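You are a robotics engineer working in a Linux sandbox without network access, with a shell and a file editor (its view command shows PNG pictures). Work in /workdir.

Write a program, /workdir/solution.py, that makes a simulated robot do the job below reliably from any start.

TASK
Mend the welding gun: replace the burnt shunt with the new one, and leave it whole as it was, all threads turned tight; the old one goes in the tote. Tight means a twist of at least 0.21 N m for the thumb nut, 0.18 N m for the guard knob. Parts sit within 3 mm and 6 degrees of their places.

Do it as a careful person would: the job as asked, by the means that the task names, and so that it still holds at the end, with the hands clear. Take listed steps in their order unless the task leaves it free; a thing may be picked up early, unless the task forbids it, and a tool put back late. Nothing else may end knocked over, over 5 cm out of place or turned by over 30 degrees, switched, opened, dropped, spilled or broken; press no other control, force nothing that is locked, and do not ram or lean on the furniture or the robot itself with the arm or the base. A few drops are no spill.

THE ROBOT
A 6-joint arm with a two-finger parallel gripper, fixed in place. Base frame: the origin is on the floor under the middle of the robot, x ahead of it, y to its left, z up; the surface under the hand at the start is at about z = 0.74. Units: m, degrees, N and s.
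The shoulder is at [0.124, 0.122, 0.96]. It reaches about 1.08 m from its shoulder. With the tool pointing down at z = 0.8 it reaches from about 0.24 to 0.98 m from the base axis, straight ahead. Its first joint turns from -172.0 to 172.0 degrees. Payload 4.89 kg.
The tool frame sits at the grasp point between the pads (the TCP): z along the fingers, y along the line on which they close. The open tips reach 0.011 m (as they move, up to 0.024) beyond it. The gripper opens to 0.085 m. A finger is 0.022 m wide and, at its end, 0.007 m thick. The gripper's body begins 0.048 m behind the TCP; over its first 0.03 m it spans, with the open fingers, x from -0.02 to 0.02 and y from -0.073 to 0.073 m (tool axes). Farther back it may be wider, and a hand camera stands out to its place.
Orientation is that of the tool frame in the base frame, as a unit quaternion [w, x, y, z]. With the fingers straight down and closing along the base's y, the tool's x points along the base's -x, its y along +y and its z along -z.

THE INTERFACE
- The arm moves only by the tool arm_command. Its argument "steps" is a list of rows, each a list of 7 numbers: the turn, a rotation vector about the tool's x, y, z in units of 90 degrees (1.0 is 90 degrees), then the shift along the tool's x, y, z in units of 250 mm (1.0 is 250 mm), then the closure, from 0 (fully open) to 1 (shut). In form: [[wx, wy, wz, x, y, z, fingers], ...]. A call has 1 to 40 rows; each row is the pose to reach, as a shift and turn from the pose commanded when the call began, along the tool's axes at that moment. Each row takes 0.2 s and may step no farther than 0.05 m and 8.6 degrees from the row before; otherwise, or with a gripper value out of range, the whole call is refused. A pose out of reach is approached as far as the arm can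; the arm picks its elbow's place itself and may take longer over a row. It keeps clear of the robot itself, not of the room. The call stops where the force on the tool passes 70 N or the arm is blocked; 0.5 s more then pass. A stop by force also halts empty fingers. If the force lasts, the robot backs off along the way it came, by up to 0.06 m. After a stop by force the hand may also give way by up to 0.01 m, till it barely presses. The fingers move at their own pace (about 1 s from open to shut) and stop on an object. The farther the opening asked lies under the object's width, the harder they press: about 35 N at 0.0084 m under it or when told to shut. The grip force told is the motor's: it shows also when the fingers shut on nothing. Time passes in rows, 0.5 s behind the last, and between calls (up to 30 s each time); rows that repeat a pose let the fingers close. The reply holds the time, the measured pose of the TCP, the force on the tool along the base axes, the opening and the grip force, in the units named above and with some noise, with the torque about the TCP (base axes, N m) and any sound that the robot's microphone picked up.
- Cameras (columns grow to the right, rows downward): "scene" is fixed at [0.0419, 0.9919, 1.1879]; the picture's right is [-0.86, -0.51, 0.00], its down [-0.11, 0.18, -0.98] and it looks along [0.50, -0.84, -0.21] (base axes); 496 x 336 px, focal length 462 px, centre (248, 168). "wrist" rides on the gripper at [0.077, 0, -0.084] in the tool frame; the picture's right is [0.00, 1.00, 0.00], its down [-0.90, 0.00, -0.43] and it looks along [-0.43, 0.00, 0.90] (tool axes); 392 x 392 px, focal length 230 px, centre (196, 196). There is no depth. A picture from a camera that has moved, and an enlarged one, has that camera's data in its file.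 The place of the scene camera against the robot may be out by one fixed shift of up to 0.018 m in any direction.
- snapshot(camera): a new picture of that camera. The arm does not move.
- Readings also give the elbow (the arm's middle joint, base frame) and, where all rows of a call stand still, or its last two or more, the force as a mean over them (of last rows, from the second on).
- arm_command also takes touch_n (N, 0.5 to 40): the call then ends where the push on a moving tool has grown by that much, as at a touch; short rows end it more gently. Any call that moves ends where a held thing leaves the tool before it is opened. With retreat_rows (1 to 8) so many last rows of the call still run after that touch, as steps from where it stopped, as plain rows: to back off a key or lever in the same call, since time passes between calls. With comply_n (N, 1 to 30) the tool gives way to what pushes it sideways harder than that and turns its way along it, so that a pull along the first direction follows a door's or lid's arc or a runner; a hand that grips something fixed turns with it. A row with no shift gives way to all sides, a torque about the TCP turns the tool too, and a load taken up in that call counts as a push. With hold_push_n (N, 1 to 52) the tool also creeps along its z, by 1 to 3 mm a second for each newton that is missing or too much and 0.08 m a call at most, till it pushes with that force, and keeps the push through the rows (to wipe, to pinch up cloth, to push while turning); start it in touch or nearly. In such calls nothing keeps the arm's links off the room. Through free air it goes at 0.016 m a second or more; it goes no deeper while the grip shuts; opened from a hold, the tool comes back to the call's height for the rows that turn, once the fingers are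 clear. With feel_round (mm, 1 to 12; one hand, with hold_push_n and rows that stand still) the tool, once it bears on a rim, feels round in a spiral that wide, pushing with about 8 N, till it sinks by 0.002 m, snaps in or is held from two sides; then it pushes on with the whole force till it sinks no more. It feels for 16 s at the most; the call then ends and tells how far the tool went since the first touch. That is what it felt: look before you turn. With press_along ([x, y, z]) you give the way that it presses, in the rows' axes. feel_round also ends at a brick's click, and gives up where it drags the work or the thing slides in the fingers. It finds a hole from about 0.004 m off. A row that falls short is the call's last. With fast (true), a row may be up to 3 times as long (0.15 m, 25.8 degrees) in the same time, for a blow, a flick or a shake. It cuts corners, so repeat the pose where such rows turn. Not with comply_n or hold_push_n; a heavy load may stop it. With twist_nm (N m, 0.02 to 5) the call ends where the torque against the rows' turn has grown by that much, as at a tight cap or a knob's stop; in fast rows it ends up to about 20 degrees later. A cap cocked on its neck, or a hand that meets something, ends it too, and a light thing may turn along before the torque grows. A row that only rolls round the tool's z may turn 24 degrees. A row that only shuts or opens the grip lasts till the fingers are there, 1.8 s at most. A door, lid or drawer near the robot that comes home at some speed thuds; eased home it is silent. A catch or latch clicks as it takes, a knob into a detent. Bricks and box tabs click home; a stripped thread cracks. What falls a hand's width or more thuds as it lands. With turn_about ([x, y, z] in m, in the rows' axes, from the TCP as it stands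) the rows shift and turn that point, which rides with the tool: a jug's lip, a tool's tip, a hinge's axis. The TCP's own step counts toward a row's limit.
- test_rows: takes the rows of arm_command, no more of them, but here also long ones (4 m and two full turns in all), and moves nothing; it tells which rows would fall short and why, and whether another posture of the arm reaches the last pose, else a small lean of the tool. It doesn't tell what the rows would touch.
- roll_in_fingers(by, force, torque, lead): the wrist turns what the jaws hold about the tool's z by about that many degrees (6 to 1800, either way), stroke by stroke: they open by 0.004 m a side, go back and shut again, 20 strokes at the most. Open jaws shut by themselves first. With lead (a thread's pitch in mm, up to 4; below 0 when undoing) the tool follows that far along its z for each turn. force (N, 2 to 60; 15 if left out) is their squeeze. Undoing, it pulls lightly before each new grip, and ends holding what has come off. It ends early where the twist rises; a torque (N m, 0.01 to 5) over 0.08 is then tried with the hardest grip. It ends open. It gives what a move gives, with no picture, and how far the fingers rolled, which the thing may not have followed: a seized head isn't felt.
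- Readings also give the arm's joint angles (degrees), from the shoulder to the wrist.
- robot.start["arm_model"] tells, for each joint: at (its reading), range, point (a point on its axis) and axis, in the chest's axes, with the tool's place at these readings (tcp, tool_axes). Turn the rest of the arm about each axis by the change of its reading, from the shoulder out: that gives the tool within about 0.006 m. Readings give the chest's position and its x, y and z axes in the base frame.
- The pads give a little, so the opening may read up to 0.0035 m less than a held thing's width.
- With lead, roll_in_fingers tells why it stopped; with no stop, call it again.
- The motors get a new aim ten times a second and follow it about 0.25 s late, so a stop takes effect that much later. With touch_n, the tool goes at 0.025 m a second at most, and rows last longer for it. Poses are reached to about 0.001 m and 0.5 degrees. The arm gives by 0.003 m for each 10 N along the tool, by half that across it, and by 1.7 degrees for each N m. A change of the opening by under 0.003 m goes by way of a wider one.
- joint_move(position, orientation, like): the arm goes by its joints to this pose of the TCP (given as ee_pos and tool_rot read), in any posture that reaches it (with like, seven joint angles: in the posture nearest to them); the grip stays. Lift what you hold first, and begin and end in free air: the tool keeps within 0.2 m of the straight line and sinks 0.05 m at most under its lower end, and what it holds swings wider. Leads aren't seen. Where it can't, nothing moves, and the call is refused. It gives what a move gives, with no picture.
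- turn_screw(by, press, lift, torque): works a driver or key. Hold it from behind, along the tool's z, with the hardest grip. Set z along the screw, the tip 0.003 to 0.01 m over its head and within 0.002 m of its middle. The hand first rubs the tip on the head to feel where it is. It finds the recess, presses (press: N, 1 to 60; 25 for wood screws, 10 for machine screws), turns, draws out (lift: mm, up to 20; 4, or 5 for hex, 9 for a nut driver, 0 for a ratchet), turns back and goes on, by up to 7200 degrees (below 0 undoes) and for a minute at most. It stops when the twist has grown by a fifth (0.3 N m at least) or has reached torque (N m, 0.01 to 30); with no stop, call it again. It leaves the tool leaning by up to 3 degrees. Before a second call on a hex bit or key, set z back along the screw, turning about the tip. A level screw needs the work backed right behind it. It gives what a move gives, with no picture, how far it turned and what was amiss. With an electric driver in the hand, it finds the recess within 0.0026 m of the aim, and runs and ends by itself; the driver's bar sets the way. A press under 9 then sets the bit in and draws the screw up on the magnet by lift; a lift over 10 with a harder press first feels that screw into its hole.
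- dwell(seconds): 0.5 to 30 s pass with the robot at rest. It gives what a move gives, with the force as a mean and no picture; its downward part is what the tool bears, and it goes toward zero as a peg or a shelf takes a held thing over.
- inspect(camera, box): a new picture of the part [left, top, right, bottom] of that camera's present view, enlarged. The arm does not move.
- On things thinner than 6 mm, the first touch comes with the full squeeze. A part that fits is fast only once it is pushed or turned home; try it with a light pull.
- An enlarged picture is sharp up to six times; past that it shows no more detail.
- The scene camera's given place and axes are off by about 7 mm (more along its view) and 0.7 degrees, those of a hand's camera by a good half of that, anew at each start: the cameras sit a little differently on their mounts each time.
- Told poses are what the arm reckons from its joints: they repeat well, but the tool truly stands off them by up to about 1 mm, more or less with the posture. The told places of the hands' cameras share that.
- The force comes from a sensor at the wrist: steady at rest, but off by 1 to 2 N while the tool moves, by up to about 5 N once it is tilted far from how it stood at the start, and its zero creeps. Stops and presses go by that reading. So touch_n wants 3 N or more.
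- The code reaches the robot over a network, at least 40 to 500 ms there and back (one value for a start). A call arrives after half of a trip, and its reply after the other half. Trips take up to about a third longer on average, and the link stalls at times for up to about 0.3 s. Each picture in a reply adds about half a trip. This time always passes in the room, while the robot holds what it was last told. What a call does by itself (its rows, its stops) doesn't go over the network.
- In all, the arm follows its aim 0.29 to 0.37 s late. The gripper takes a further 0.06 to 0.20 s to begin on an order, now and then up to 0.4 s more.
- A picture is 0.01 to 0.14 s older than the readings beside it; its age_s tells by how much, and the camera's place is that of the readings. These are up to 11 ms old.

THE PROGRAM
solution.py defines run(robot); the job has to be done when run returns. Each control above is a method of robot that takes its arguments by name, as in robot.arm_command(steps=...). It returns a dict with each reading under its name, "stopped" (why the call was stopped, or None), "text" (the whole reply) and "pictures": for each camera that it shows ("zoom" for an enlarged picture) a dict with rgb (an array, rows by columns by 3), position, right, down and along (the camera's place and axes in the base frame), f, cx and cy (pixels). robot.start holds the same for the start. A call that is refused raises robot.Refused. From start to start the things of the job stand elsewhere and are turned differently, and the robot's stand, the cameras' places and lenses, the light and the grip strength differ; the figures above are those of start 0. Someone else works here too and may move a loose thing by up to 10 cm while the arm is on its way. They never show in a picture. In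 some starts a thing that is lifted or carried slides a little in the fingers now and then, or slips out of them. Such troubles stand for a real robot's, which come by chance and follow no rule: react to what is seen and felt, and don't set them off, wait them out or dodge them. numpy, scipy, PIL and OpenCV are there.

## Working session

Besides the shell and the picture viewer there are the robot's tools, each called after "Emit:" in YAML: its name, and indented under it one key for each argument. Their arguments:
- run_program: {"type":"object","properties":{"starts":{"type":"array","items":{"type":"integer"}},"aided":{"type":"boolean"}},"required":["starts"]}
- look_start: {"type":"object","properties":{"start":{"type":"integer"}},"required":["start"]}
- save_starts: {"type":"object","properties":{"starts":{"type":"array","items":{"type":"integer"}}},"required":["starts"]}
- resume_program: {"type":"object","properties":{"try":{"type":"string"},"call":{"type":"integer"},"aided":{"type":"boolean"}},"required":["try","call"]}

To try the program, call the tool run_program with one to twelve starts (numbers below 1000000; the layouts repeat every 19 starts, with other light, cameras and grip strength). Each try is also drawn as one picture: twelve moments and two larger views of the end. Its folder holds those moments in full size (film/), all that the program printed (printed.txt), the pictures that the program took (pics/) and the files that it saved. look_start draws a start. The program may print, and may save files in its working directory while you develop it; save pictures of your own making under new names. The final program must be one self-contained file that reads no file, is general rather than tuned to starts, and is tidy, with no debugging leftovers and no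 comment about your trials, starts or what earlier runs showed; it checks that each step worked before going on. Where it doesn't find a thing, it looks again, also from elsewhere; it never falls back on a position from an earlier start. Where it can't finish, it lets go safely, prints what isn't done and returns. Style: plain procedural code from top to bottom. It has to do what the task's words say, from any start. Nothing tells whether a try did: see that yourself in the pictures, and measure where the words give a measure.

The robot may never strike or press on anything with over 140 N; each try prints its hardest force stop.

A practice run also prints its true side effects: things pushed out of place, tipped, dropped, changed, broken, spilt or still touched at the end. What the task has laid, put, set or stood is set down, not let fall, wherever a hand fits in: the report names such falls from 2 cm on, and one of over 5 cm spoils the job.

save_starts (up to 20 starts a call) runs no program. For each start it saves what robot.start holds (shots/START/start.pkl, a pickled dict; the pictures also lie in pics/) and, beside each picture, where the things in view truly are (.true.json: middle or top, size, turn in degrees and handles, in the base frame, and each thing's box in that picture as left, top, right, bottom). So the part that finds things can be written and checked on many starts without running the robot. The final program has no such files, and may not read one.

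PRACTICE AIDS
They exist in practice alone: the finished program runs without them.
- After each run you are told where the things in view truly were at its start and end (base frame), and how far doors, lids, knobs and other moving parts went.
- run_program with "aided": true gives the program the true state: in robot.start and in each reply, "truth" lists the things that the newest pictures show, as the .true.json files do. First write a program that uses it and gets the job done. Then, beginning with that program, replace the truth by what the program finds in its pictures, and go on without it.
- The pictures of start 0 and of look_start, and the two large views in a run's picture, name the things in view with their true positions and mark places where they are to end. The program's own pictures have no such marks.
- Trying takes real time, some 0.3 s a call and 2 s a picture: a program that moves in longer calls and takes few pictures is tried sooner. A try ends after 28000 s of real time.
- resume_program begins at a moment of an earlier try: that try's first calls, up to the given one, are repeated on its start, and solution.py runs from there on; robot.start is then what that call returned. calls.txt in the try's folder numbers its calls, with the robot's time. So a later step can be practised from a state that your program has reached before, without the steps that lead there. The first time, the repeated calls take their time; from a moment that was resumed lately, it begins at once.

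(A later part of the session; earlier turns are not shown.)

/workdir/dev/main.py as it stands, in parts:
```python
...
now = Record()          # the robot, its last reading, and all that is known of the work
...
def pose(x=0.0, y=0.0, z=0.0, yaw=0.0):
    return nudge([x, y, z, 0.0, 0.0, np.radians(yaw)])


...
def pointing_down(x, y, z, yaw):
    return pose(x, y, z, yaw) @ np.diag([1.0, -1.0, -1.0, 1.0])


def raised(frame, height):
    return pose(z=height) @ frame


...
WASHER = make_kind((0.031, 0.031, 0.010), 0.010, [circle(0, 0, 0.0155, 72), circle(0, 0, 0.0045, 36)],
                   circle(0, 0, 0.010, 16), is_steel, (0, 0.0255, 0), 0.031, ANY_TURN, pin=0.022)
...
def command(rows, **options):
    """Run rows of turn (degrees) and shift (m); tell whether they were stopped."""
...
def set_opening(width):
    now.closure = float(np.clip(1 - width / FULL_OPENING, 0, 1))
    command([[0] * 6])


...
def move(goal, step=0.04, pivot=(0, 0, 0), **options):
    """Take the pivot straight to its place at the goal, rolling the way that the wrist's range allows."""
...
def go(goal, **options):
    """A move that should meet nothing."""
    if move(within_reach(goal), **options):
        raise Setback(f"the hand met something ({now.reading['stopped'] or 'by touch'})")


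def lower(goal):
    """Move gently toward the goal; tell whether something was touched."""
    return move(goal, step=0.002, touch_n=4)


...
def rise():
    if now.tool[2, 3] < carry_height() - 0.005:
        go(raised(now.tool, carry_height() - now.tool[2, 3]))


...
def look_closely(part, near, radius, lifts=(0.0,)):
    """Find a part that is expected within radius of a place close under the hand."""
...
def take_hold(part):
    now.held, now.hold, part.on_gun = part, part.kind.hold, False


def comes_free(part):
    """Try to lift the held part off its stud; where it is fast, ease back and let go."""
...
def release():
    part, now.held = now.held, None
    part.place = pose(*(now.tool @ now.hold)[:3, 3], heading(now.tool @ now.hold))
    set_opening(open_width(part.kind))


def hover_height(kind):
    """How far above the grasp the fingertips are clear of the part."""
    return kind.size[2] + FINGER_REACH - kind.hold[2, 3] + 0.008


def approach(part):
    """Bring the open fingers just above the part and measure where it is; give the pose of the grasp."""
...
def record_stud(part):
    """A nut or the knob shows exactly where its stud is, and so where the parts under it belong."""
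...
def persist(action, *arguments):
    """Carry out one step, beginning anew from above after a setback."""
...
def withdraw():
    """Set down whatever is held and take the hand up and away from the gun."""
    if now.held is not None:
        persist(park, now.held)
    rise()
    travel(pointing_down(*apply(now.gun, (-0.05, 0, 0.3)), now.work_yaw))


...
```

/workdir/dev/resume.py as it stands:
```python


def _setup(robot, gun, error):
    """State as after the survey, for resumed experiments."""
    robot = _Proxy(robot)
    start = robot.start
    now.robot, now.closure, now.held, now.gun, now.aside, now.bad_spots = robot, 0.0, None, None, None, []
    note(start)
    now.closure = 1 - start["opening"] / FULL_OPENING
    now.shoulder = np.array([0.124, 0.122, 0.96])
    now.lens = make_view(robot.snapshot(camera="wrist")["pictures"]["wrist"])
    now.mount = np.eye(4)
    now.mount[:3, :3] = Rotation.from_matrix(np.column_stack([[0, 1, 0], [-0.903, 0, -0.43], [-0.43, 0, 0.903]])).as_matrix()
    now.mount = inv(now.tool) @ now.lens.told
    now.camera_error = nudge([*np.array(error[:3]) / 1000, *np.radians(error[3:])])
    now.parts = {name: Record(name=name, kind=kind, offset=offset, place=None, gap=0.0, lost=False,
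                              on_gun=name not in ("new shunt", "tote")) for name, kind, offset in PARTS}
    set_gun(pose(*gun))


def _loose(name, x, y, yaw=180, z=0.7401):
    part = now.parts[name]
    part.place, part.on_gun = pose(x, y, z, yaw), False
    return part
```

```bash
cd /workdir; cat runs/019_start0/printed.txt | cut -c1-250
```

```text
   #2 t519 arm_11  p[0.6744, 0.001, 0.9155] h179.9 tl0.1 j7 -12.4 F[0.43, 0.55, 0.56] Tz-0.02 o0.048 
   #3 t522 arm_14 {'touch_n': 8} p[0.6757, 0.0012, 0.8587] h-179.5 tl0.5 j7 -13.0 F[-0.17, 0.07, 0.74] Tz0.02 o0.048 
   @0 rear washer OK r0.012 free=False score0.84 sup0.96 vis1.00 merit1.80 next1.05 at[0.6756, 0.0007, 0.8161] h180.0 tl0.0 err([0.6, 0.7, 0.1], -0.0, 0)
   #5 t524 arm_3  p[0.6748, 0.0005, 0.8589] h179.9 tl0.1 j7 -12.4 F[-0.31, 0.15, 0.66] Tz0.01 o0.048 
   #6 t527 arm_11 {'touch_n': 4} p[0.6759, 0.0009, 0.8413] h179.9 tl0.1 j7 -12.4 F[-0.14, 0.11, 0.83] Tz0.0 o0.048 
   #7 t529 arm_1  p[0.6759, 0.0008, 0.8415] h179.9 tl0.1 j7 -12.4 F[-0.12, -0.11, 1.13] Tz0.0 o0.0309 
   @1 rear washer OK r0.012 free=True score0.72 sup0.89 vis0.81 merit1.77 next1.14 at[0.6756, 0.0015, 0.8158] h179.9 tl0.1 err([0.6, 0.5, -0.2], -0.1, 0)
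   HOLD rear washer [0.5 0.7 0.1] [-0.1 -0.3  0. ]
   #9 t533 arm_16 {'touch_n': 15} p[0.676, 0.0007, 0.8672] h179.9 tl0.1 j7 -12.4 F[-0.26, -0.06, -0.19] Tz-0.02 o0.0309 
   @2 rear washer OK r0.012 free=True score0.83 sup1.00 vis0.81 merit2.00 next0.00 at[0.6758, 0.0018, 0.8413] h179.9 tl0.1 err([0.8, 0.8, -0.7], -0.1, 0)
   HOLD rear washer [0.4 0.7 0.2] [-0.1 -0.2  0. ]
   #11 t535 arm_4  p[0.6754, 0.0002, 0.9157] h179.9 tl0.1 j7 -12.4 F[-0.53, -0.36, 0.2] Tz-0.01 o0.0309 
   @3 rear washer OK r0.012 free=True score0.81 sup0.98 vis0.81 merit1.97 next0.00 at[0.6753, 0.0011, 0.8897] h179.9 tl0.2 err([1.3, 0.1, -0.3], -0.1, 0)
   HOLD rear washer [0.3 0.7 0.3] [-0.1 -0.3  0. ]
   #13 t537 arm_5  p[0.5999, -0.05, 0.9152] h179.9 tl0.1 j7 -19.5 F[-0.43, -0.66, -0.07] Tz-0.02 o0.0309 
   @4 rear washer OK r0.012 free=True score0.81 sup1.00 vis0.81 merit2.00 next0.00 at[0.5997, -0.0493, 0.8894] h179.9 tl0.3 err([0.7, 0.7, -0.6], -0.1, 0)
   HOLD rear washer [0.4 0.8 0.2] [-0.1 -0.4  0. ]
   #15 t539 arm_4  p[0.5499, -0.1, 0.9151] h179.9 tl0.4 j7 -27.2 F[-0.71, -0.39, 0.07] Tz0.01 o0.0309 
   @5 rear washer OK r0.012 free=True score0.80 sup0.98 vis0.81 merit1.95 next0.00 at[0.5498, -0.099, 0.8894] h179.9 tl0.7 err([0.8, 1.0, -0.6], -0.1, 1)
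   HOLD rear washer [0.3 0.7 0.2] [-0.2 -0.4  0.1]
   #17 t541 arm_5  p[0.5001, -0.2006, 0.9154] h179.9 tl0.2 j7 -40.5 F[-0.48, -0.46, 0.1] Tz0.0 o0.0309 
   @6 rear washer OK r0.012 free=True score0.79 sup0.99 vis0.81 merit1.96 next0.00 at[0.5, -0.1998, 0.8895] h179.8 tl0.1 err([1.0, 0.2, -0.5], -0.2, 0)
   HOLD rear washer [0.4 0.7 0.3] [-0.1 -0.2  0.1]
   #19 t543 arm_5  p[0.4502, -0.3006, 0.9147] h179.9 tl0.2 j7 -53.3 F[-0.42, -0.53, -0.01] Tz-0.01 o0.0309 
   @7 rear washer OK r0.012 free=True score0.81 sup0.98 vis0.81 merit1.97 next0.00 at[0.4502, -0.2995, 0.8887] h179.7 tl0.4 err([1.2, 0.5, -0.3], -0.3, 0)
   HOLD rear washer [0.3 0.7 0.3] [-0.1 -0.4  0.2]
   #21 t545 arm_5  p[0.4202, -0.4, 0.9147] h-179.7 tl0.2 j7 -62.9 F[-0.15, -0.88, -0.02] Tz0.0 o0.0309 
   @8 rear washer OK r0.012 free=True score0.80 sup0.99 vis0.81 merit1.97 next0.00 at[0.4197, -0.399, 0.8889] h-179.8 tl0.3 err([0.7, 1.0, -0.1], -0.8, 0)
   HOLD rear washer [0.4 0.7 0.2] [-0.1 -0.1  0.3]
   #23 t547 arm_5  p[0.4205, -0.3003, 0.9145] h180.0 tl0.2 j7 -56.4 F[-0.17, 0.34, 0.11] Tz0.01 o0.0309 
   @9 rear washer OK r0.012 free=True score0.79 sup0.98 vis0.81 merit1.95 next0.00 at[0.4203, -0.2997, 0.8889] h179.7 tl0.3 err([0.3, 0.3, -0.1], -0.3, 0)
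   HOLD rear washer [0.4 0.8 0.2] [-0.2 -0.2  0.3]
   #25 t550 arm_5  p[0.4195, -0.4002, 0.9144] h180.0 tl0.1 j7 -62.5 F[-0.07, -0.69, 0.27] Tz-0.01 o0.0309 
   @10 rear washer OK r0.012 free=True score0.80 sup0.99 vis0.81 merit1.98 next0.00 at[0.4194, -0.3995, 0.8886] h179.7 tl0.3 err([0.4, 0.5, -0.4], -0.3, 0)
   HOLD rear washer [0.4 0.7 0.2] [-0.2 -0.2  0.2]
   #27 t552 arm_5  p[0.4198, -0.3, 0.9145] h180.0 tl0.2 j7 -56.5 F[-0.28, -0.07, 0.24] Tz0.0 o0.0309 
   @11 rear washer OK r0.012 free=True score0.79 sup0.99 vis0.81 merit1.96 next0.00 at[0.4195, -0.2986, 0.8885] h179.8 tl0.3 err([0.5, 0.4, -0.5], -0.2, 0)
   HOLD rear washer [0.4 0.7 0.2] [-0.2 -0.2  0.2]
   #29 t554 arm_5  p[0.4197, -0.3999, 0.9142] h180.0 tl0.1 j7 -62.4 F[-0.01, -0.77, 0.11] Tz-0.01 o0.0309 
   @12 rear washer OK r0.012 free=True score0.79 sup0.99 vis0.81 merit1.96 next0.00 at[0.4196, -0.3992, 0.8887] h179.8 tl0.3 err([0.6, 0.8, -0.3], -0.2, 0)
   HOLD rear washer [0.4 0.7 0.2] [-0.2 -0.2  0.1]
   #31 t561 arm_30 {'touch_n': 8} p[0.4197, -0.4007, 0.7798] h180.0 tl0.2 j7 -62.5 F[-0.12, -0.23, 0.38] Tz0.01 o0.0309 
   @13 rear washer OK r0.012 free=True score0.80 sup0.99 vis0.81 merit1.97 next0.00 at[0.4195, -0.3997, 0.7539] h179.9 tl0.3 err([0.5, 1.3, -0.1], -0.1, 0)
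   HOLD rear washer [0.4 0.8 0.2] [-0.2 -0.1  0.1]
```

```bash
cd /workdir; for d in runs/012_*; do echo $d $(stat -c '%y' $d/solution.py $d/printed.txt $d/film.png | cut -c12-19); done; stat -c '%y %n' runs/011_start0/film.png runs/013_start0/solution.py; nproc; free -g; ls runs/016_start0/pics | head; cat runs/016_start0/calls.txt | head -3
```

```text
runs/012_start1 13:27:34 13:28:31 00:00:00
runs/012_start10 13:27:33 13:28:31 00:00:00
runs/012_start15 13:28:06 13:28:57 00:00:00
runs/012_start17 13:28:09 13:29:03 00:00:00
runs/012_start18 13:28:41 13:29:25 00:00:00
runs/012_start3 13:27:33 13:28:44 00:00:00
runs/012_start4 13:27:33 13:28:24 00:00:00
runs/012_start5 13:28:04 13:29:03 00:00:00
runs/012_start6 13:28:04 13:28:59 00:00:00
runs/012_start9 13:28:38 13:29:24 00:00:00
1970-01-01 00:00:00.000000000 +0000 runs/011_start0/film.png
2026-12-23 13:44:04.819413107 +0000 runs/013_start0/solution.py
2
               total        used        free      shared  buff/cache   available
Mem:               3           0           3           0           0           3
Swap:              0           0           0
000_scene.json
000_scene.png
000_wrist.json
000_wrist.png
001_scene.json
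001_scene.png
003_wrist.json
003_wrist.png
016_wrist.json
016_wrist.png
1 0.1 s snapshot
2 2.1 s arm_command
3 2.3 s snapshot
```

```bash
cd /workdir/dev && cat > exp2.py <<'EOF'

def run(robot):
    _setup(robot, (0.6104, 0.0006, 0.7401, -0.04), [6.4, 1.4, -0.5, 0.27, -0.13, -0.3])
    for name, x, y in [("knob", 0.6107, -0.0516), ("front nut", 0.5452, 0.0005), ("rear nut", 0.6752, 0.0007)]:
        now.parts[name].place = pose(x, y, 0.8); record_stud(now.parts[name])
    _loose("new shunt", 0.739, 0.239, -66); _loose("tote", 0.664, -0.392, -84.4); _loose("guard", 0.52, 0.321)
    _loose("knob", 0.422, 0); _loose("front nut", 0.42, -0.119); _loose("rear nut", 0.421, 0.121)
    _loose("front washer", 0.4204, -0.2397)
    fasteners = ["knob", "guard", "front nut", "rear nut", "front washer", "rear washer"]
    steps = [("take off", park, now.parts["rear washer"])]
    steps += [("lay the burnt shunt in the tote", discard, now.parts["burnt shunt"])]
    steps += [(f"fit the {name}", fit, now.parts[name]) for name in ["new shunt", *reversed(fasteners)]]
    try:
        try:
            while steps:
                persist(*steps[0][1:])
                print(f"Done: {steps.pop(0)[0]}.")
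        except Setback as why:
            print("Stopped", why)
        withdraw()
    finally:
        _pk.dump(_LOG, open("log.pkl", "wb"))
EOF
cat main.py harness.py resume.py exp2.py > ../solution.py
```

```text
(no output)
```

Emit:
resume_program:
  try: "016_start0"
  call: 211
  aided: true

```text
start 0: the program ran to its end; ended at 646 s after 84 calls; force stops 0; side effects: none; picture: runs/020_start0/film.png
truly, at the start (base frame, m): new shunt middle [0.738, 0.238, 0.761], turned 24.0 degrees; pressure washer middle [0.545, 0.0, 0.821], turned -90.0 degrees; shunt guard middle [0.61, 0.0, 0.844], turned -90.0 degrees; guard knob middle [0.61, -0.052, 0.872], turned -90.0 degrees; burnt shunt middle [0.61, 0.0, 0.831], turned -90.0 degrees; tote top [0.665, -0.395, 0.744], turned -85.0 degrees
truly, at the end (base frame, m): new shunt middle [0.738, 0.238, 0.761], turned 24.0 degrees; pressure washer middle [0.42, -0.24, 0.745], turned -86.0 degrees; pressure washer middle [0.671, 0.037, 0.815], turned 93.0 degrees; shunt guard middle [0.52, 0.321, 0.756], turned -90.0 degrees; thumb nut middle [0.42, -0.119, 0.749], turned 14.0 degrees; thumb nut middle [0.421, 0.121, 0.749], turned 13.0 degrees; guard knob middle [0.422, 0.001, 0.751], turned 21.0 degrees; burnt shunt middle [0.61, 0.0, 0.831], turned -90.0 degrees; tote top [0.665, -0.395, 0.744], turned -85.0 degrees
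Tz-0.01 o0.0 
   #64 t615 arm_3  p[0.5558, 0.1502, 1.0403] h179.9 tl0.0 j7 2.0 F[0.22, -0.17, 0.0] Tz0.02 o0.0 
   @17 rear washer NONE r0.360 free=False score0.85 sup0.33 vis1.00 merit1.19 next1.11 at[0.715, 0.0107, 0.7401] h179.9 tl0.0 err([44.0, -26.3, -69.9], -3.1, 180)
   #66 t618 arm_10  p[0.5541, -0.1496, 1.0386] h179.9 tl0.2 j7 -31.9 F[-0.05, -0.4, 0.36] Tz-0.01 o0.0 
   #67 t620 arm_3  p[0.5555, -0.1499, 1.0398] h179.9 tl0.2 j7 -31.8 F[-0.22, 0.0, 0.45] Tz-0.02 o0.0 
   @18 rear washer NONE r0.360 free=False score0.85 sup0.33 vis1.00 merit1.19 next1.15 at[0.7151, 0.079, 0.7401] h179.9 tl0.0 err([44.1, 42.0, -69.9], -3.1, 180)
   #69 t622 arm_3  p[0.5552, -0.1498, 1.0605] h179.9 tl0.2 j7 -31.8 F[-0.26, -0.16, 0.44] Tz-0.02 o0.0 
   #70 t624 arm_6  p[0.6809, -0.1999, 1.0601] h179.9 tl0.3 j7 -29.5 F[0.51, -0.14, 0.65] Tz0.01 o0.0 
   #71 t625 arm_5  p[0.7754, -0.1995, 1.0602] h179.9 tl0.3 j7 -25.8 F[0.26, -0.04, 0.93] Tz-0.02 o0.0 
   #72 t627 arm_3  p[0.7758, -0.2005, 1.0604] h179.9 tl0.3 j7 -26.0 F[-0.27, -0.22, 0.38] Tz0.0 o0.0 
   @19 rear washer NONE r0.384 free=False score0.70 sup0.42 vis0.80 merit1.29 next1.20 at[0.6649, 0.0877, 0.7401] h179.9 tl0.0 err([-6.1, 50.7, -69.9], -3.1, 180)
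   #74 t629 arm_5  p[0.6799, -0.2002, 1.0604] h179.9 tl0.3 j7 -29.7 F[-0.41, -0.49, 0.17] Tz-0.01 o0.0 
   #75 t632 arm_13  p[0.6792, 0.1997, 1.0598] h-179.7 tl0.3 j7 5.7 F[-0.18, 0.33, 0.73] Tz-0.01 o0.0 
   #76 t634 arm_5  p[0.7752, 0.2, 1.0602] h179.8 tl0.2 j7 5.4 F[0.31, -0.08, 0.73] Tz0.0 o0.0 
   #77 t636 arm_3  p[0.776, 0.2007, 1.0603] h179.8 tl0.3 j7 5.5 F[-0.32, -0.33, 0.49] Tz0.0 o0.0 
   @20 rear washer NONE r0.384 free=False score0.70 sup0.33 vis1.00 merit1.04 next1.21 at[0.6654, 0.0018, 0.7401] h179.9 tl0.0 err([-5.6, -35.2, -69.9], -3.1, 180)
   #79 t638 arm_5  p[0.6804, 0.1998, 1.0609] h179.8 tl0.3 j7 6.2 F[-0.53, -0.3, 0.1] Tz-0.01 o0.0 
   #80 t641 arm_10  p[0.4757, -0.0002, 1.0615] h-179.7 tl0.1 j7 -19.1 F[-0.56, -0.79, 0.26] Tz-0.02 o0.0 
   #81 t642 arm_3  p[0.4757, -0.0001, 1.0399] h179.8 tl0.1 j7 -18.6 F[-0.02, -0.15, 0.41] Tz0.01 o0.0 
   @21 rear washer NONE r0.360 free=False score0.61 sup0.61 vis1.00 merit1.22 next0.00 at[0.5177, -0.1916, 0.7401] h179.9 tl0.0 err([97.7, 48.4, 0.1], -4.1, 0)
Stopped the rear washer is nowhere to be seen
   #83 t644 arm_5  p[0.5607, 0.0008, 1.0402] h179.8 tl0.1 j7 -15.2 F[0.21, -0.14, 0.64] Tz-0.01 o0.0 
   #84 t646 arm_3  p[0.5606, 0.0008, 1.0402] h-179.7 tl0.1 j7 -15.7 F[-0.49, -0.55, 0.53] Tz-0.01 o0.0
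```

```bash
cd /workdir; grep -v "^   #" runs/020_start0/printed.txt | cut -c1-220
```

```text
   @0 rear washer OK r0.012 free=False score0.84 sup0.96 vis1.00 merit1.80 next1.05 at[0.6756, 0.0007, 0.8161] h180.0 tl0.0 err([0.6, 0.7, 0.1], -0.0, 0)
Trying again: the rear washer slipped out of the fingers.
Trying again: the hand met something (stopped in row 1: the held thing left the tool; the commanded pose is now the measured one).
   @1 rear washer NONE r0.252 free=False score0.58 sup0.29 vis1.00 merit0.87 next1.01 at[0.6893, 0.0489, 0.7401] h179.9 tl0.0 err([18.3, 11.9, -69.9], -3.1, 180)
   @2 rear washer NONE r0.384 free=False score0.80 sup0.33 vis1.00 merit1.14 next0.97 at[0.6878, 0.0445, 0.7401] h179.9 tl0.0 err([16.8, 7.5, -69.9], -3.1, 180)
   @3 rear washer NONE r0.360 free=False score0.84 sup0.33 vis1.00 merit1.18 next1.07 at[0.7151, 0.0106, 0.7401] h179.9 tl0.0 err([44.1, -26.4, -69.9], -3.1, 180)
   @4 rear washer NONE r0.360 free=False score0.82 sup0.42 vis1.00 merit1.23 next1.14 at[0.7158, 0.0793, 0.7401] h179.9 tl0.0 err([44.8, 42.3, -69.9], -3.1, 180)
   @5 rear washer NONE r0.384 free=False score0.64 sup0.43 vis0.78 merit1.25 next1.08 at[0.6651, 0.0874, 0.7401] h179.9 tl0.0 err([-5.9, 50.4, -69.9], -3.1, 180)
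   @6 rear washer NONE r0.384 free=False score0.70 sup0.33 vis1.00 merit1.03 next1.29 at[0.6653, 0.0017, 0.7401] h179.9 tl0.0 err([-5.7, -35.3, -69.9], -3.1, 180)
   @7 rear washer NONE r0.360 free=False score0.62 sup0.54 vis1.00 merit1.16 next0.00 at[0.5187, -0.1916, 0.7401] h179.9 tl0.0 err([98.7, 48.4, 0.1], -4.1, 0)
Trying again: the rear washer is nowhere to be seen.
   @8 rear washer NONE r0.252 free=False score0.59 sup0.26 vis1.00 merit0.85 next0.99 at[0.6891, 0.048, 0.7401] h179.9 tl0.0 err([18.1, 11.0, -69.9], -3.1, 180)
   @9 rear washer NONE r0.384 free=False score0.79 sup0.33 vis1.00 merit1.13 next1.04 at[0.6876, 0.045, 0.7401] h179.9 tl0.0 err([16.6, 8.0, -69.9], -3.1, 180)
   @10 rear washer NONE r0.360 free=False score0.85 sup0.33 vis1.00 merit1.18 next1.21 at[0.7152, 0.0104, 0.7401] h179.9 tl0.0 err([44.2, -26.6, -69.9], -3.1, 180)
   @11 rear washer NONE r0.360 free=False score0.83 sup0.40 vis1.00 merit1.22 next1.04 at[0.7158, 0.0793, 0.7401] h179.9 tl0.0 err([44.8, 42.3, -69.9], -3.1, 180)
   @12 rear washer NONE r0.384 free=False score0.68 sup0.34 vis0.85 merit1.14 next1.28 at[0.6685, 0.0851, 0.7401] h179.9 tl0.0 err([-2.5, 48.1, -69.9], -3.1, 180)
   @13 rear washer NONE r0.384 free=False score0.69 sup0.33 vis1.00 merit1.03 next1.29 at[0.6648, 0.0011, 0.7401] h179.9 tl0.0 err([-6.2, -35.9, -69.9], -3.1, 180)
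   @14 rear washer NONE r0.360 free=False score0.62 sup0.63 vis1.00 merit1.25 next0.00 at[0.5178, -0.1914, 0.7401] h179.9 tl0.0 err([97.8, 48.6, 0.1], -4.1, 0)
Trying again: the rear washer is nowhere to be seen.
   @15 rear washer NONE r0.252 free=False score0.58 sup0.24 vis1.00 merit0.82 next0.97 at[0.6894, 0.0491, 0.7401] h179.9 tl0.0 err([18.4, 12.1, -69.9], -3.1, 180)
   @16 rear washer NONE r0.384 free=False score0.80 sup0.33 vis1.00 merit1.14 next1.02 at[0.6873, 0.0449, 0.7401] h179.9 tl0.0 err([16.3, 7.9, -69.9], -3.1, 180)
   @17 rear washer NONE r0.360 free=False score0.85 sup0.33 vis1.00 merit1.19 next1.11 at[0.715, 0.0107, 0.7401] h179.9 tl0.0 err([44.0, -26.3, -69.9], -3.1, 180)
   @18 rear washer NONE r0.360 free=False score0.85 sup0.33 vis1.00 merit1.19 next1.15 at[0.7151, 0.079, 0.7401] h179.9 tl0.0 err([44.1, 42.0, -69.9], -3.1, 180)
   @19 rear washer NONE r0.384 free=False score0.70 sup0.42 vis0.80 merit1.29 next1.20 at[0.6649, 0.0877, 0.7401] h179.9 tl0.0 err([-6.1, 50.7, -69.9], -3.1, 180)
   @20 rear washer NONE r0.384 free=False score0.70 sup0.33 vis1.00 merit1.04 next1.21 at[0.6654, 0.0018, 0.7401] h179.9 tl0.0 err([-5.6, -35.2, -69.9], -3.1, 180)
   @21 rear washer NONE r0.360 free=False score0.61 sup0.61 vis1.00 merit1.22 next0.00 at[0.5177, -0.1916, 0.7401] h179.9 tl0.0 err([97.7, 48.4, 0.1], -4.1, 0)
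Stopped the rear washer is nowhere to be seen
```

```bash
cd /workdir; head -22 runs/020_start0/printed.txt | cut -c1-260; sed -n 212,230p runs/020_start0/calls.txt
```

```text
   #2 t519 arm_11  p[0.6744, 0.001, 0.9155] h179.9 tl0.1 j7 -12.4 F[0.43, 0.55, 0.56] Tz-0.02 o0.048 
   #3 t522 arm_14 {'touch_n': 8} p[0.6757, 0.0012, 0.8587] h-179.5 tl0.5 j7 -13.0 F[-0.17, 0.07, 0.74] Tz0.02 o0.048 
   @0 rear washer OK r0.012 free=False score0.84 sup0.96 vis1.00 merit1.80 next1.05 at[0.6756, 0.0007, 0.8161] h180.0 tl0.0 err([0.6, 0.7, 0.1], -0.0, 0)
   #5 t524 arm_3  p[0.6748, 0.0005, 0.8589] h179.9 tl0.1 j7 -12.4 F[-0.31, 0.15, 0.66] Tz0.01 o0.048 
   #6 t527 arm_11 {'touch_n': 4} p[0.6759, 0.0009, 0.8413] h179.9 tl0.1 j7 -12.4 F[-0.14, 0.11, 0.83] Tz0.0 o0.048 
   #7 t529 arm_1  p[0.6759, 0.0008, 0.8415] h179.9 tl0.1 j7 -12.4 F[-0.12, -0.11, 1.13] Tz0.0 o0.0309 
   #8 t533 arm_16 {'touch_n': 15} p[0.676, 0.0007, 0.8671] h179.9 tl0.1 j7 -12.4 F[-0.18, -0.23, -0.06] Tz-0.02 o0.0309 
   #9 t534 arm_4  p[0.6756, 0.0002, 0.9156] h179.9 tl0.1 j7 -12.5 F[-0.53, -0.14, 0.29] Tz-0.01 o0.0 
Trying again: the rear washer slipped out of the fingers.
   #10 t535 arm_3  p[0.6755, 0.0002, 0.9157] h179.9 tl0.1 j7 -12.5 F[-0.8, -0.3, 1.0] Tz-0.01 o0.0 stopped in row 1: the held thing left the tool; the commanded pose is now the measured one
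Trying again: the hand met something (stopped in row 1: the held thing left the tool; the commanded pose is now the measured one).
   #11 t536 arm_3  p[0.6753, 0.0003, 0.95] h179.9 tl0.1 j7 -12.5 F[-0.49, -0.16, 0.64] Tz-0.01 o0.0 
   @1 rear washer NONE r0.252 free=False score0.58 sup0.29 vis1.00 merit0.87 next1.01 at[0.6893, 0.0489, 0.7401] h179.9 tl0.0 err([18.3, 11.9, -69.9], -3.1, 180)
   #13 t538 arm_5  p[0.6753, 0.0002, 1.06] h179.9 tl0.1 j7 -12.5 F[-0.78, -0.08, 0.92] Tz-0.02 o0.0 
   @2 rear washer NONE r0.384 free=False score0.80 sup0.33 vis1.00 merit1.14 next0.97 at[0.6878, 0.0445, 0.7401] h179.9 tl0.0 err([16.8, 7.5, -69.9], -3.1, 180)
   #15 t541 arm_7  p[0.555, 0.149, 1.0599] h179.9 tl0.3 j7 1.8 F[-0.54, 0.31, 0.48] Tz0.0 o0.0 
   #16 t542 arm_3  p[0.5556, 0.1505, 1.0402] h179.9 tl0.0 j7 2.0 F[0.19, -0.19, 0.45] Tz0.01 o0.0 
   @3 rear washer NONE r0.360 free=False score0.84 sup0.33 vis1.00 merit1.18 next1.07 at[0.7151, 0.0106, 0.7401] h179.9 tl0.0 err([44.1, -26.4, -69.9], -3.1, 180)
   #18 t546 arm_10  p[0.5566, -0.1502, 1.04] h-179.7 tl0.1 j7 -32.2 F[-0.24, -0.79, 0.63] Tz0.0 o0.0 
   #19 t547 arm_3  p[0.5562, -0.1496, 1.04] h179.8 tl0.1 j7 -31.6 F[-0.27, -0.24, 0.75] Tz-0.01 o0.0 
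   @4 rear washer NONE r0.360 free=False score0.82 sup0.42 vis1.00 merit1.23 next1.14 at[0.7158, 0.0793, 0.7401] h179.9 tl0.0 err([44.8, 42.3, -69.9], -3.1, 180)
   #21 t550 arm_6  p[0.6796, -0.199, 1.0598] h-179.7 tl0.1 j7 -29.9 F[0.08, -0.35, 0.95] Tz-0.01 o0.0 
212 515.8 s snapshot
213 518.8 s arm_command
214 522.4 s arm_command
215 522.5 s inspect
216 524.0 s arm_command
217 527.0 s arm_command
218 528.6 s arm_command
219 532.6 s arm_command
220 534.2 s arm_command
221 535.0 s arm_command
222 536.4 s arm_command
223 536.5 s snapshot
224 538.5 s arm_command
225 538.6 s snapshot
226 541.1 s arm_command
227 542.5 s arm_command
228 542.6 s snapshot
229 545.7 s arm_command
230 547.1 s arm_command
```

```bash
cd /workdir/dev && cat > exp3.py <<'EOF'

def run(robot):
    _setup(robot, (0.6104, 0.0006, 0.7401, -0.04), [6.4, 1.4, -0.5, 0.27, -0.13, -0.3])
    _loose("new shunt", 0.739, 0.239, -66); _loose("tote", 0.664, -0.392, -84.4); _loose("guard", 0.52, 0.321)
    _loose("knob", 0.422, 0); _loose("front nut", 0.42, -0.119); _loose("rear nut", 0.421, 0.121)
    _loose("front washer", 0.4204, -0.2397)
    w = now.parts["rear washer"]
    try:
        grasp = approach(w)
        if YAW: go(raised(grasp @ pose(yaw=YAW), hover_height(WASHER)))
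        lower(raised(grasp @ pose(yaw=YAW), DEPTH))
        set_opening(WIDTH)
        take_hold(w)
        comes_free(w)
        rise()
        go(pointing_down(0.5, -0.3, now.tool[2, 3], 180))
        go(raised(now.tool, -0.13), step=0.005, touch_n=8)
        print("KEPT")
    except Setback as why:
        print("SETBACK", why)
EOF
mk(){ cat main.py harness.py resume.py exp3.py > ../solution.py; echo "YAW, DEPTH, WIDTH = $1, $2, $3" >> ../solution.py; }; mk 18 0 0
```

```text
(no output)
```

Emit:
resume_program:
  try: "016_start0"
  call: 211

```text
start 0: the program ran to its end; ended at 546 s after 12 calls; force stops 0; side effects: wg washer1 is still touched; picture: runs/021_start0/film.png
truly, at the start (base frame, m): new shunt middle [0.738, 0.238, 0.761], turned 24.0 degrees; pressure washer middle [0.545, 0.0, 0.821], turned -90.0 degrees; shunt guard middle [0.61, 0.0, 0.844], turned -90.0 degrees; guard knob middle [0.61, -0.052, 0.872], turned -90.0 degrees; burnt shunt middle [0.61, 0.0, 0.831], turned -90.0 degrees; tote top [0.665, -0.395, 0.744], turned -85.0 degrees
truly, at the end (base frame, m): new shunt middle [0.738, 0.238, 0.761], turned 24.0 degrees; pressure washer middle [0.42, -0.24, 0.745], turned -86.0 degrees; pressure washer middle [0.501, -0.299, 0.766], turned -72.0 degrees; shunt guard middle [0.52, 0.321, 0.756], turned -90.0 degrees; thumb nut middle [0.42, -0.119, 0.749], turned 14.0 degrees; thumb nut middle [0.421, 0.121, 0.749], turned 13.0 degrees; guard knob middle [0.422, 0.001, 0.751], turned 21.0 degrees; burnt shunt middle [0.61, 0.0, 0.831], turned -90.0 degrees; tote top [0.665, -0.395, 0.744], turned -85.0 degrees; tote middle [0.665, -0.395, 0.757], turned -85.0 degrees
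   #2 t519 arm_11  p[0.6743, 0.001, 0.9155] h-179.8 tl0.3 j7 -12.8 F[0.43, 0.53, 0.6] Tz-0.02 o0.048 
   #3 t522 arm_14 {'touch_n': 8} p[0.6756, 0.0007, 0.8583] h-179.8 tl0.4 j7 -12.8 F[-0.18, 0.05, 0.7] Tz0.01 o0.048 
   @0 rear washer OK r0.012 free=False score0.84 sup0.95 vis1.00 merit1.79 next1.04 at[0.6754, 0.0009, 0.8161] h180.0 tl0.0 errNone
   #5 t524 arm_3  p[0.675, 0.0002, 0.8583] h179.8 tl0.4 j7 -12.2 F[-0.31, 0.26, 0.54] Tz0.0 o0.048 
   #6 t526 arm_5  p[0.6758, 0.0008, 0.8584] h162.1 tl0.2 j7 5.5 F[-0.3, -0.02, 0.77] Tz0.01 o0.048 
   #7 t529 arm_11 {'touch_n': 4} p[0.6754, 0.0015, 0.8419] h161.7 tl0.4 j7 5.8 F[-0.18, -0.21, 0.97] Tz0.0 o0.048 
   #8 t530 arm_1  p[0.6749, 0.0007, 0.8423] h161.7 tl0.2 j7 5.8 F[-0.8, -1.85, 1.07] Tz0.0 o0.0297 
   #9 t534 arm_16 {'touch_n': 15} p[0.6748, 0.0016, 0.8678] h161.7 tl0.3 j7 5.7 F[-0.19, -0.18, -0.31] Tz0.0 o0.0297 
   #10 t536 arm_4  p[0.6751, 0.0011, 0.9153] h161.7 tl0.3 j7 5.7 F[-0.53, -0.07, 0.11] Tz-0.02 o0.0297 
   #11 t539 arm_11  p[0.5, -0.2998, 0.9171] h-179.9 tl0.5 j7 -48.8 F[-0.49, -0.49, 0.04] Tz0.0 o0.0297 
   #12 t546 arm_29 {'touch_n': 8} p[0.5007, -0.299, 0.7868] h-179.9 tl0.5 j7 -48.7 F[-0.03, -0.68, 0.27] Tz0.0 o0.0297 
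KEPT
```

```bash
cd /workdir; echo "YAW, DEPTH, WIDTH = 0, -0.0012, 0" >> solution.py
```

```text
(no output)
```

Emit:
resume_program:
  try: "016_start0"
  call: 211

```text
start 0: the program ran to its end; ended at 544 s after 11 calls; force stops 0; side effects: wg washer1 is still touched; picture: runs/022_start0/film.png
truly, at the start (base frame, m): new shunt middle [0.738, 0.238, 0.761], turned 24.0 degrees; pressure washer middle [0.545, 0.0, 0.821], turned -90.0 degrees; shunt guard middle [0.61, 0.0, 0.844], turned -90.0 degrees; guard knob middle [0.61, -0.052, 0.872], turned -90.0 degrees; burnt shunt middle [0.61, 0.0, 0.831], turned -90.0 degrees; tote top [0.665, -0.395, 0.744], turned -85.0 degrees
truly, at the end (base frame, m): new shunt middle [0.738, 0.238, 0.761], turned 24.0 degrees; pressure washer middle [0.42, -0.24, 0.745], turned -86.0 degrees; pressure washer middle [0.499, -0.3, 0.766], turned -90.0 degrees; shunt guard middle [0.52, 0.321, 0.756], turned -90.0 degrees; thumb nut middle [0.42, -0.119, 0.749], turned 14.0 degrees; thumb nut middle [0.421, 0.121, 0.749], turned 13.0 degrees; guard knob middle [0.422, 0.001, 0.751], turned 21.0 degrees; burnt shunt middle [0.61, 0.0, 0.831], turned -90.0 degrees; tote top [0.665, -0.395, 0.744], turned -85.0 degrees; tote middle [0.665, -0.395, 0.757], turned -85.0 degrees
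   #2 t519 arm_11  p[0.6744, 0.001, 0.9155] h179.9 tl0.1 j7 -12.4 F[0.43, 0.55, 0.56] Tz-0.02 o0.048 
   #3 t522 arm_14 {'touch_n': 8} p[0.6757, 0.0012, 0.8587] h-179.5 tl0.5 j7 -13.0 F[-0.17, 0.07, 0.74] Tz0.02 o0.048 
   @0 rear washer OK r0.012 free=False score0.84 sup0.96 vis1.00 merit1.80 next1.05 at[0.6756, 0.0007, 0.8161] h180.0 tl0.0 errNone
   #5 t524 arm_3  p[0.6748, 0.0005, 0.8589] h179.9 tl0.1 j7 -12.4 F[-0.31, 0.15, 0.66] Tz0.01 o0.048 
   #6 t527 arm_12 {'touch_n': 4} p[0.6759, 0.0009, 0.84] h179.9 tl0.1 j7 -12.4 F[-0.01, 0.08, 1.06] Tz0.01 o0.048 
   #7 t529 arm_1  p[0.6759, 0.0008, 0.8402] h179.9 tl0.1 j7 -12.4 F[-0.04, -0.44, 1.27] Tz0.01 o0.0309 
   #8 t533 arm_16 {'touch_n': 15} p[0.6762, 0.0008, 0.8658] h179.9 tl0.1 j7 -12.4 F[-0.19, -0.18, -0.37] Tz-0.02 o0.0309 
   #9 t534 arm_4  p[0.6755, 0.0004, 0.9156] h179.9 tl0.1 j7 -12.4 F[-0.36, -0.23, 0.22] Tz0.0 o0.0309 
   #10 t537 arm_11  p[0.4999, -0.3, 0.9145] h179.9 tl0.1 j7 -48.7 F[-0.56, -0.7, 0.14] Tz-0.01 o0.0309 
   #11 t544 arm_29 {'touch_n': 8} p[0.5001, -0.2999, 0.7849] h179.9 tl0.1 j7 -48.7 F[-0.18, -0.35, 0.31] Tz0.0 o0.0309 
KEPT
```

```bash
cd /workdir; echo "YAW, DEPTH, WIDTH = 0, 0, 0.026" >> solution.py
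```

```text
(no output)
```

Emit:
resume_program:
  try: "016_start0"
  call: 211

```text
start 0: the program ran to its end; ended at 544 s after 11 calls; force stops 0; side effects: wg washer1 is still touched; picture: runs/023_start0/film.png
truly, at the start (base frame, m): new shunt middle [0.738, 0.238, 0.761], turned 24.0 degrees; pressure washer middle [0.545, 0.0, 0.821], turned -90.0 degrees; shunt guard middle [0.61, 0.0, 0.844], turned -90.0 degrees; guard knob middle [0.61, -0.052, 0.872], turned -90.0 degrees; burnt shunt middle [0.61, 0.0, 0.831], turned -90.0 degrees; tote top [0.665, -0.395, 0.744], turned -85.0 degrees
truly, at the end (base frame, m): new shunt middle [0.738, 0.238, 0.761], turned 24.0 degrees; pressure washer middle [0.42, -0.24, 0.745], turned -86.0 degrees; pressure washer middle [0.5, -0.3, 0.765], turned -90.0 degrees; shunt guard middle [0.52, 0.321, 0.756], turned -90.0 degrees; thumb nut middle [0.42, -0.119, 0.749], turned 14.0 degrees; thumb nut middle [0.421, 0.121, 0.749], turned 13.0 degrees; guard knob middle [0.422, 0.001, 0.751], turned 21.0 degrees; burnt shunt middle [0.61, 0.0, 0.831], turned -90.0 degrees; tote top [0.665, -0.395, 0.744], turned -85.0 degrees; tote middle [0.665, -0.395, 0.757], turned -85.0 degrees
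   #2 t519 arm_11  p[0.6743, 0.001, 0.9155] h-179.8 tl0.3 j7 -12.8 F[0.43, 0.53, 0.6] Tz-0.02 o0.048 
   #3 t522 arm_14 {'touch_n': 8} p[0.6757, 0.001, 0.8588] h-179.8 tl0.4 j7 -12.8 F[-0.09, 0.12, 0.74] Tz0.02 o0.048 
   @0 rear washer OK r0.012 free=False score0.86 sup0.96 vis1.00 merit1.83 next1.04 at[0.6755, 0.0009, 0.8161] h180.0 tl0.0 errNone
   #5 t524 arm_3  p[0.675, 0.0004, 0.8581] h179.8 tl0.4 j7 -12.2 F[-0.31, 0.24, 0.57] Tz0.0 o0.048 
   #6 t527 arm_11 {'touch_n': 4} p[0.6754, 0.0009, 0.8415] h179.8 tl0.2 j7 -12.3 F[-0.12, 0.12, 0.86] Tz0.0 o0.048 
   #7 t528 arm_1  p[0.6754, 0.0006, 0.8416] h179.8 tl0.3 j7 -12.3 F[-0.17, -0.71, 1.23] Tz0.0 o0.0309 
   #8 t532 arm_16 {'touch_n': 15} p[0.6756, 0.0008, 0.8674] h179.8 tl0.2 j7 -12.3 F[-0.1, -0.23, 0.07] Tz-0.02 o0.0309 
   #9 t534 arm_4  p[0.6755, 0.0008, 0.9157] h179.8 tl0.2 j7 -12.3 F[-0.42, -0.05, -0.04] Tz-0.01 o0.0309 
   #10 t537 arm_11  p[0.5004, -0.3005, 0.9155] h179.8 tl0.0 j7 -48.7 F[-0.4, -0.8, -0.01] Tz-0.02 o0.0309 
   #11 t544 arm_29 {'touch_n': 8} p[0.5007, -0.3005, 0.7852] h179.8 tl0.0 j7 -48.7 F[-0.13, -0.1, 0.53] Tz0.0 o0.0309 
KEPT
```

```bash
cd /workdir; echo "YAW, DEPTH, WIDTH = 5, 0, 0" >> solution.py
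```

```text
(no output)
```

Emit:
resume_program:
  try: "016_start0"
  call: 211

```text
start 0: the program ran to its end; ended at 545 s after 12 calls; force stops 0; side effects: wg washer1 is still touched; picture: runs/024_start0/film.png
truly, at the start (base frame, m): new shunt middle [0.738, 0.238, 0.761], turned 24.0 degrees; pressure washer middle [0.545, 0.0, 0.821], turned -90.0 degrees; shunt guard middle [0.61, 0.0, 0.844], turned -90.0 degrees; guard knob middle [0.61, -0.052, 0.872], turned -90.0 degrees; burnt shunt middle [0.61, 0.0, 0.831], turned -90.0 degrees; tote top [0.665, -0.395, 0.744], turned -85.0 degrees
truly, at the end (base frame, m): new shunt middle [0.738, 0.238, 0.761], turned 24.0 degrees; pressure washer middle [0.42, -0.24, 0.745], turned -86.0 degrees; pressure washer middle [0.501, -0.3, 0.765], turned -85.0 degrees; shunt guard middle [0.52, 0.321, 0.756], turned -90.0 degrees; thumb nut middle [0.42, -0.119, 0.749], turned 14.0 degrees; thumb nut middle [0.421, 0.121, 0.749], turned 13.0 degrees; guard knob middle [0.422, 0.001, 0.751], turned 21.0 degrees; burnt shunt middle [0.61, 0.0, 0.831], turned -90.0 degrees; tote top [0.665, -0.395, 0.744], turned -85.0 degrees; tote middle [0.665, -0.395, 0.757], turned -85.0 degrees
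   #2 t519 arm_11  p[0.6743, 0.001, 0.9155] h-179.8 tl0.3 j7 -12.8 F[0.43, 0.53, 0.6] Tz-0.02 o0.048 
   #3 t522 arm_14 {'touch_n': 8} p[0.6757, 0.001, 0.8588] h-179.8 tl0.4 j7 -12.8 F[-0.09, 0.12, 0.74] Tz0.02 o0.048 
   @0 rear washer OK r0.012 free=False score0.86 sup0.96 vis1.00 merit1.83 next1.04 at[0.6755, 0.0009, 0.8161] h180.0 tl0.0 errNone
   #5 t524 arm_3  p[0.675, 0.0004, 0.8581] h179.8 tl0.4 j7 -12.2 F[-0.31, 0.24, 0.57] Tz0.0 o0.048 
   #6 t525 arm_3  p[0.6758, 0.0009, 0.8584] h174.8 tl0.3 j7 -7.3 F[-0.15, -0.12, 0.68] Tz0.01 o0.048 
   #7 t528 arm_11 {'touch_n': 4} p[0.6751, 0.0008, 0.8412] h174.8 tl0.4 j7 -7.4 F[-0.18, -0.28, 0.82] Tz0.01 o0.048 
   #8 t530 arm_1  p[0.6751, 0.0007, 0.8413] h174.8 tl0.4 j7 -7.4 F[-0.38, -0.69, 0.94] Tz0.01 o0.0309 
   #9 t534 arm_16 {'touch_n': 15} p[0.6752, 0.0007, 0.8671] h174.8 tl0.4 j7 -7.4 F[-0.36, -0.14, -0.17] Tz-0.03 o0.0309 
   #10 t535 arm_4  p[0.6752, 0.0007, 0.9162] h174.8 tl0.4 j7 -7.4 F[-0.5, -0.22, 0.11] Tz-0.02 o0.0309 
   #11 t538 arm_11  p[0.5007, -0.3005, 0.9155] h179.8 tl0.1 j7 -48.7 F[-0.58, -0.55, 0.02] Tz-0.01 o0.0309 
   #12 t545 arm_29 {'touch_n': 8} p[0.5008, -0.3006, 0.7854] h179.8 tl0.1 j7 -48.7 F[-0.12, -0.31, 0.33] Tz0.01 o0.0309 
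KEPT
```

```bash
cd /workdir/dev && cat > exp4.py <<'EOF'

def run(robot):
    _setup(robot, (0.6104, 0.0006, 0.7401, -0.04), [6.4, 1.4, -0.5, 0.27, -0.13, -0.3])
    _loose("new shunt", 0.739, 0.239, -66); _loose("tote", 0.664, -0.392, -84.4); _loose("guard", 0.52, 0.321)
    _loose("knob", 0.422, 0); _loose("front nut", 0.42, -0.119); _loose("rear nut", 0.421, 0.121)
    _loose("front washer", 0.4204, -0.2397)
    w = now.parts["rear washer"]
    grasp = approach(w)
    lower(grasp)
    set_opening(0.026)
    take_hold(w)
    comes_free(w)
    rise()
    go(pointing_down(0.47, -0.33, now.tool[2, 3], 180))
    go(raised(now.tool, -0.13), step=0.005, touch_n=8)
    lower(raised(now.tool, -0.03))
    release()
    for k in range(8):
        print("=== trial", k)
        try:
            go(pointing_down(*w.place[:2, 3], 0.7401 + 0.0425, 180))
            place = look_closely(w, pose(*w.place[:2, 3], 0.7401), 0.012)
            w.place = place
            go(pointing_down(*place[:2, 3], 0.7401 + 0.0425, 180))
            lower(pointing_down(*place[:2, 3], 0.7401 + 0.0255, 180))
            set_opening(0.0)
            take_hold(w)
            go(raised(now.tool, 0.010), step=0.002)
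            for _ in range(2):
                for y in (-0.40, -0.33):
                    go(pointing_down(0.47, y, now.tool[2, 3], 180), step=0.005)
            lower(raised(now.tool, -0.02))
            release()
            print("KEPT")
        except Setback as why:
            print("SETBACK", why)
            set_opening(0.048)
            command([[0] * 6] * 2)
            move(raised(now.tool, 0.02))
            w.lost = False
            p = look_closely(w, pose(*now.tool[:2, 3], 0.7401), 0.05)
            if p is None: return
            w.place = p
EOF
cat main.py harness.py resume.py exp4.py > ../solution.py
```

```text
(no output)
```

Emit:
resume_program:
  try: "016_start0"
  call: 211
  aided: true

```text
start 0: the program ran to its end; ended at 796 s after 119 calls; force stops 0; side effects: none; picture: runs/025_start0/film.png
truly, at the start (base frame, m): new shunt middle [0.738, 0.238, 0.761], turned 24.0 degrees; pressure washer middle [0.545, 0.0, 0.821], turned -90.0 degrees; shunt guard middle [0.61, 0.0, 0.844], turned -90.0 degrees; guard knob middle [0.61, -0.052, 0.872], turned -90.0 degrees; burnt shunt middle [0.61, 0.0, 0.831], turned -90.0 degrees; tote top [0.665, -0.395, 0.744], turned -85.0 degrees
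truly, at the end (base frame, m): new shunt middle [0.738, 0.238, 0.761], turned 24.0 degrees; pressure washer middle [0.42, -0.24, 0.745], turned -86.0 degrees; pressure washer middle [0.47, -0.331, 0.745], turned -92.0 degrees; shunt guard middle [0.52, 0.321, 0.756], turned -90.0 degrees; thumb nut middle [0.42, -0.119, 0.749], turned 14.0 degrees; thumb nut middle [0.421, 0.121, 0.749], turned 13.0 degrees; guard knob middle [0.422, 0.001, 0.751], turned 21.0 degrees; burnt shunt middle [0.61, 0.0, 0.831], turned -90.0 degrees; tote top [0.665, -0.395, 0.744], turned -85.0 degrees; tote middle [0.665, -0.395, 0.757], turned -85.0 degrees
Tz0.02 o0.048 
   #98 t741 arm_1  p[0.4701, -0.3335, 0.7655] h180.0 tl0.4 j7 -53.7 F[0.29, -0.59, 0.81] Tz0.01 o0.0309 
   #99 t743 arm_8  p[0.47, -0.3333, 0.7752] h180.0 tl0.4 j7 -53.7 F[0.13, -0.52, -0.12] Tz-0.02 o0.0309 
   #100 t747 arm_16  p[0.4704, -0.3998, 0.7751] h180.0 tl0.2 j7 -57.9 F[0.09, -0.27, -0.09] Tz0.0 o0.0309 
   #101 t751 arm_16  p[0.4693, -0.3299, 0.7748] h-180.0 tl0.3 j7 -53.7 F[0.08, -0.62, 0.21] Tz-0.03 o0.0309 
   #102 t755 arm_17  p[0.4703, -0.4, 0.7751] h180.0 tl0.2 j7 -57.9 F[0.15, -0.05, 0.42] Tz0.0 o0.0309 
   #103 t759 arm_17  p[0.47, -0.3306, 0.7749] h180.0 tl0.4 j7 -53.4 F[-0.01, -0.65, 0.28] Tz-0.01 o0.0309 
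   #104 t762 arm_13 {'touch_n': 4} p[0.4701, -0.3306, 0.7656] h180.0 tl0.4 j7 -53.4 F[0.0, -0.5, 1.1] Tz0.01 o0.0309 stopped in row 8: TOUCH
   #105 t763 arm_4  p[0.4701, -0.3306, 0.7656] h180.0 tl0.4 j7 -53.4 F[-0.02, -0.44, 0.56] Tz0.01 o0.0309 
   #106 t764 arm_1  p[0.4701, -0.3306, 0.7656] h180.0 tl0.4 j7 -53.4 F[-0.07, -0.46, 0.58] Tz0.01 o0.048 
KEPT
=== trial 7
   #107 t766 arm_3  p[0.4699, -0.3302, 0.7825] h-180.0 tl0.5 j7 -53.6 F[-0.06, -0.21, 0.54] Tz-0.01 o0.048 
   @9 rear washer OK r0.012 free=False score0.86 sup0.93 vis1.00 merit1.79 next0.72 at[0.4701, -0.3296, 0.7401] h0.0 tl0.0 err([0.1, 0.4, 0.1], 2.0, 0)
   #109 t768 arm_3  p[0.47, -0.3303, 0.7825] h180.0 tl0.2 j7 -53.7 F[0.36, -0.41, 0.23] Tz-0.01 o0.048 
   #110 t771 arm_11 {'touch_n': 4} p[0.4697, -0.3297, 0.7658] h180.0 tl0.2 j7 -53.6 F[0.14, -0.54, 0.8] Tz0.01 o0.048 
   #111 t772 arm_1  p[0.4697, -0.3296, 0.7659] h180.0 tl0.2 j7 -53.6 F[-0.1, -0.45, 1.0] Tz0.01 o0.0309 
   #112 t775 arm_8  p[0.4698, -0.3293, 0.7762] h180.0 tl0.2 j7 -53.6 F[0.27, -0.56, -0.01] Tz-0.02 o0.0309 
   #113 t779 arm_17  p[0.4705, -0.4003, 0.7759] h180.0 tl0.5 j7 -57.6 F[0.27, -0.38, 0.11] Tz0.0 o0.0309 
   #114 t783 arm_17  p[0.4699, -0.3304, 0.7754] h180.0 tl0.3 j7 -53.7 F[-0.16, -0.4, -0.04] Tz0.0 o0.0309 
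   #115 t787 arm_16  p[0.4699, -0.399, 0.7757] h180.0 tl0.2 j7 -57.8 F[0.15, -0.42, 0.01] Tz0.0 o0.0309 
   #116 t791 arm_16  p[0.4699, -0.3308, 0.776] h180.0 tl0.3 j7 -53.7 F[0.0, -0.59, -0.36] Tz-0.01 o0.0309 
   #117 t793 arm_13 {'touch_n': 4} p[0.4696, -0.3306, 0.7658] h180.0 tl0.4 j7 -53.5 F[0.5, -0.5, 0.8] Tz0.02 o0.0309 stopped in row 8: TOUCH
   #118 t795 arm_4  p[0.4696, -0.3306, 0.7658] h180.0 tl0.4 j7 -53.5 F[0.52, -0.36, 0.75] Tz0.02 o0.0309 
   #119 t796 arm_1  p[0.4695, -0.3306, 0.7658] h180.0 tl0.4 j7 -53.5 F[0.48, -0.37, 0.73] Tz0.03 o0.048 
KEPT
```

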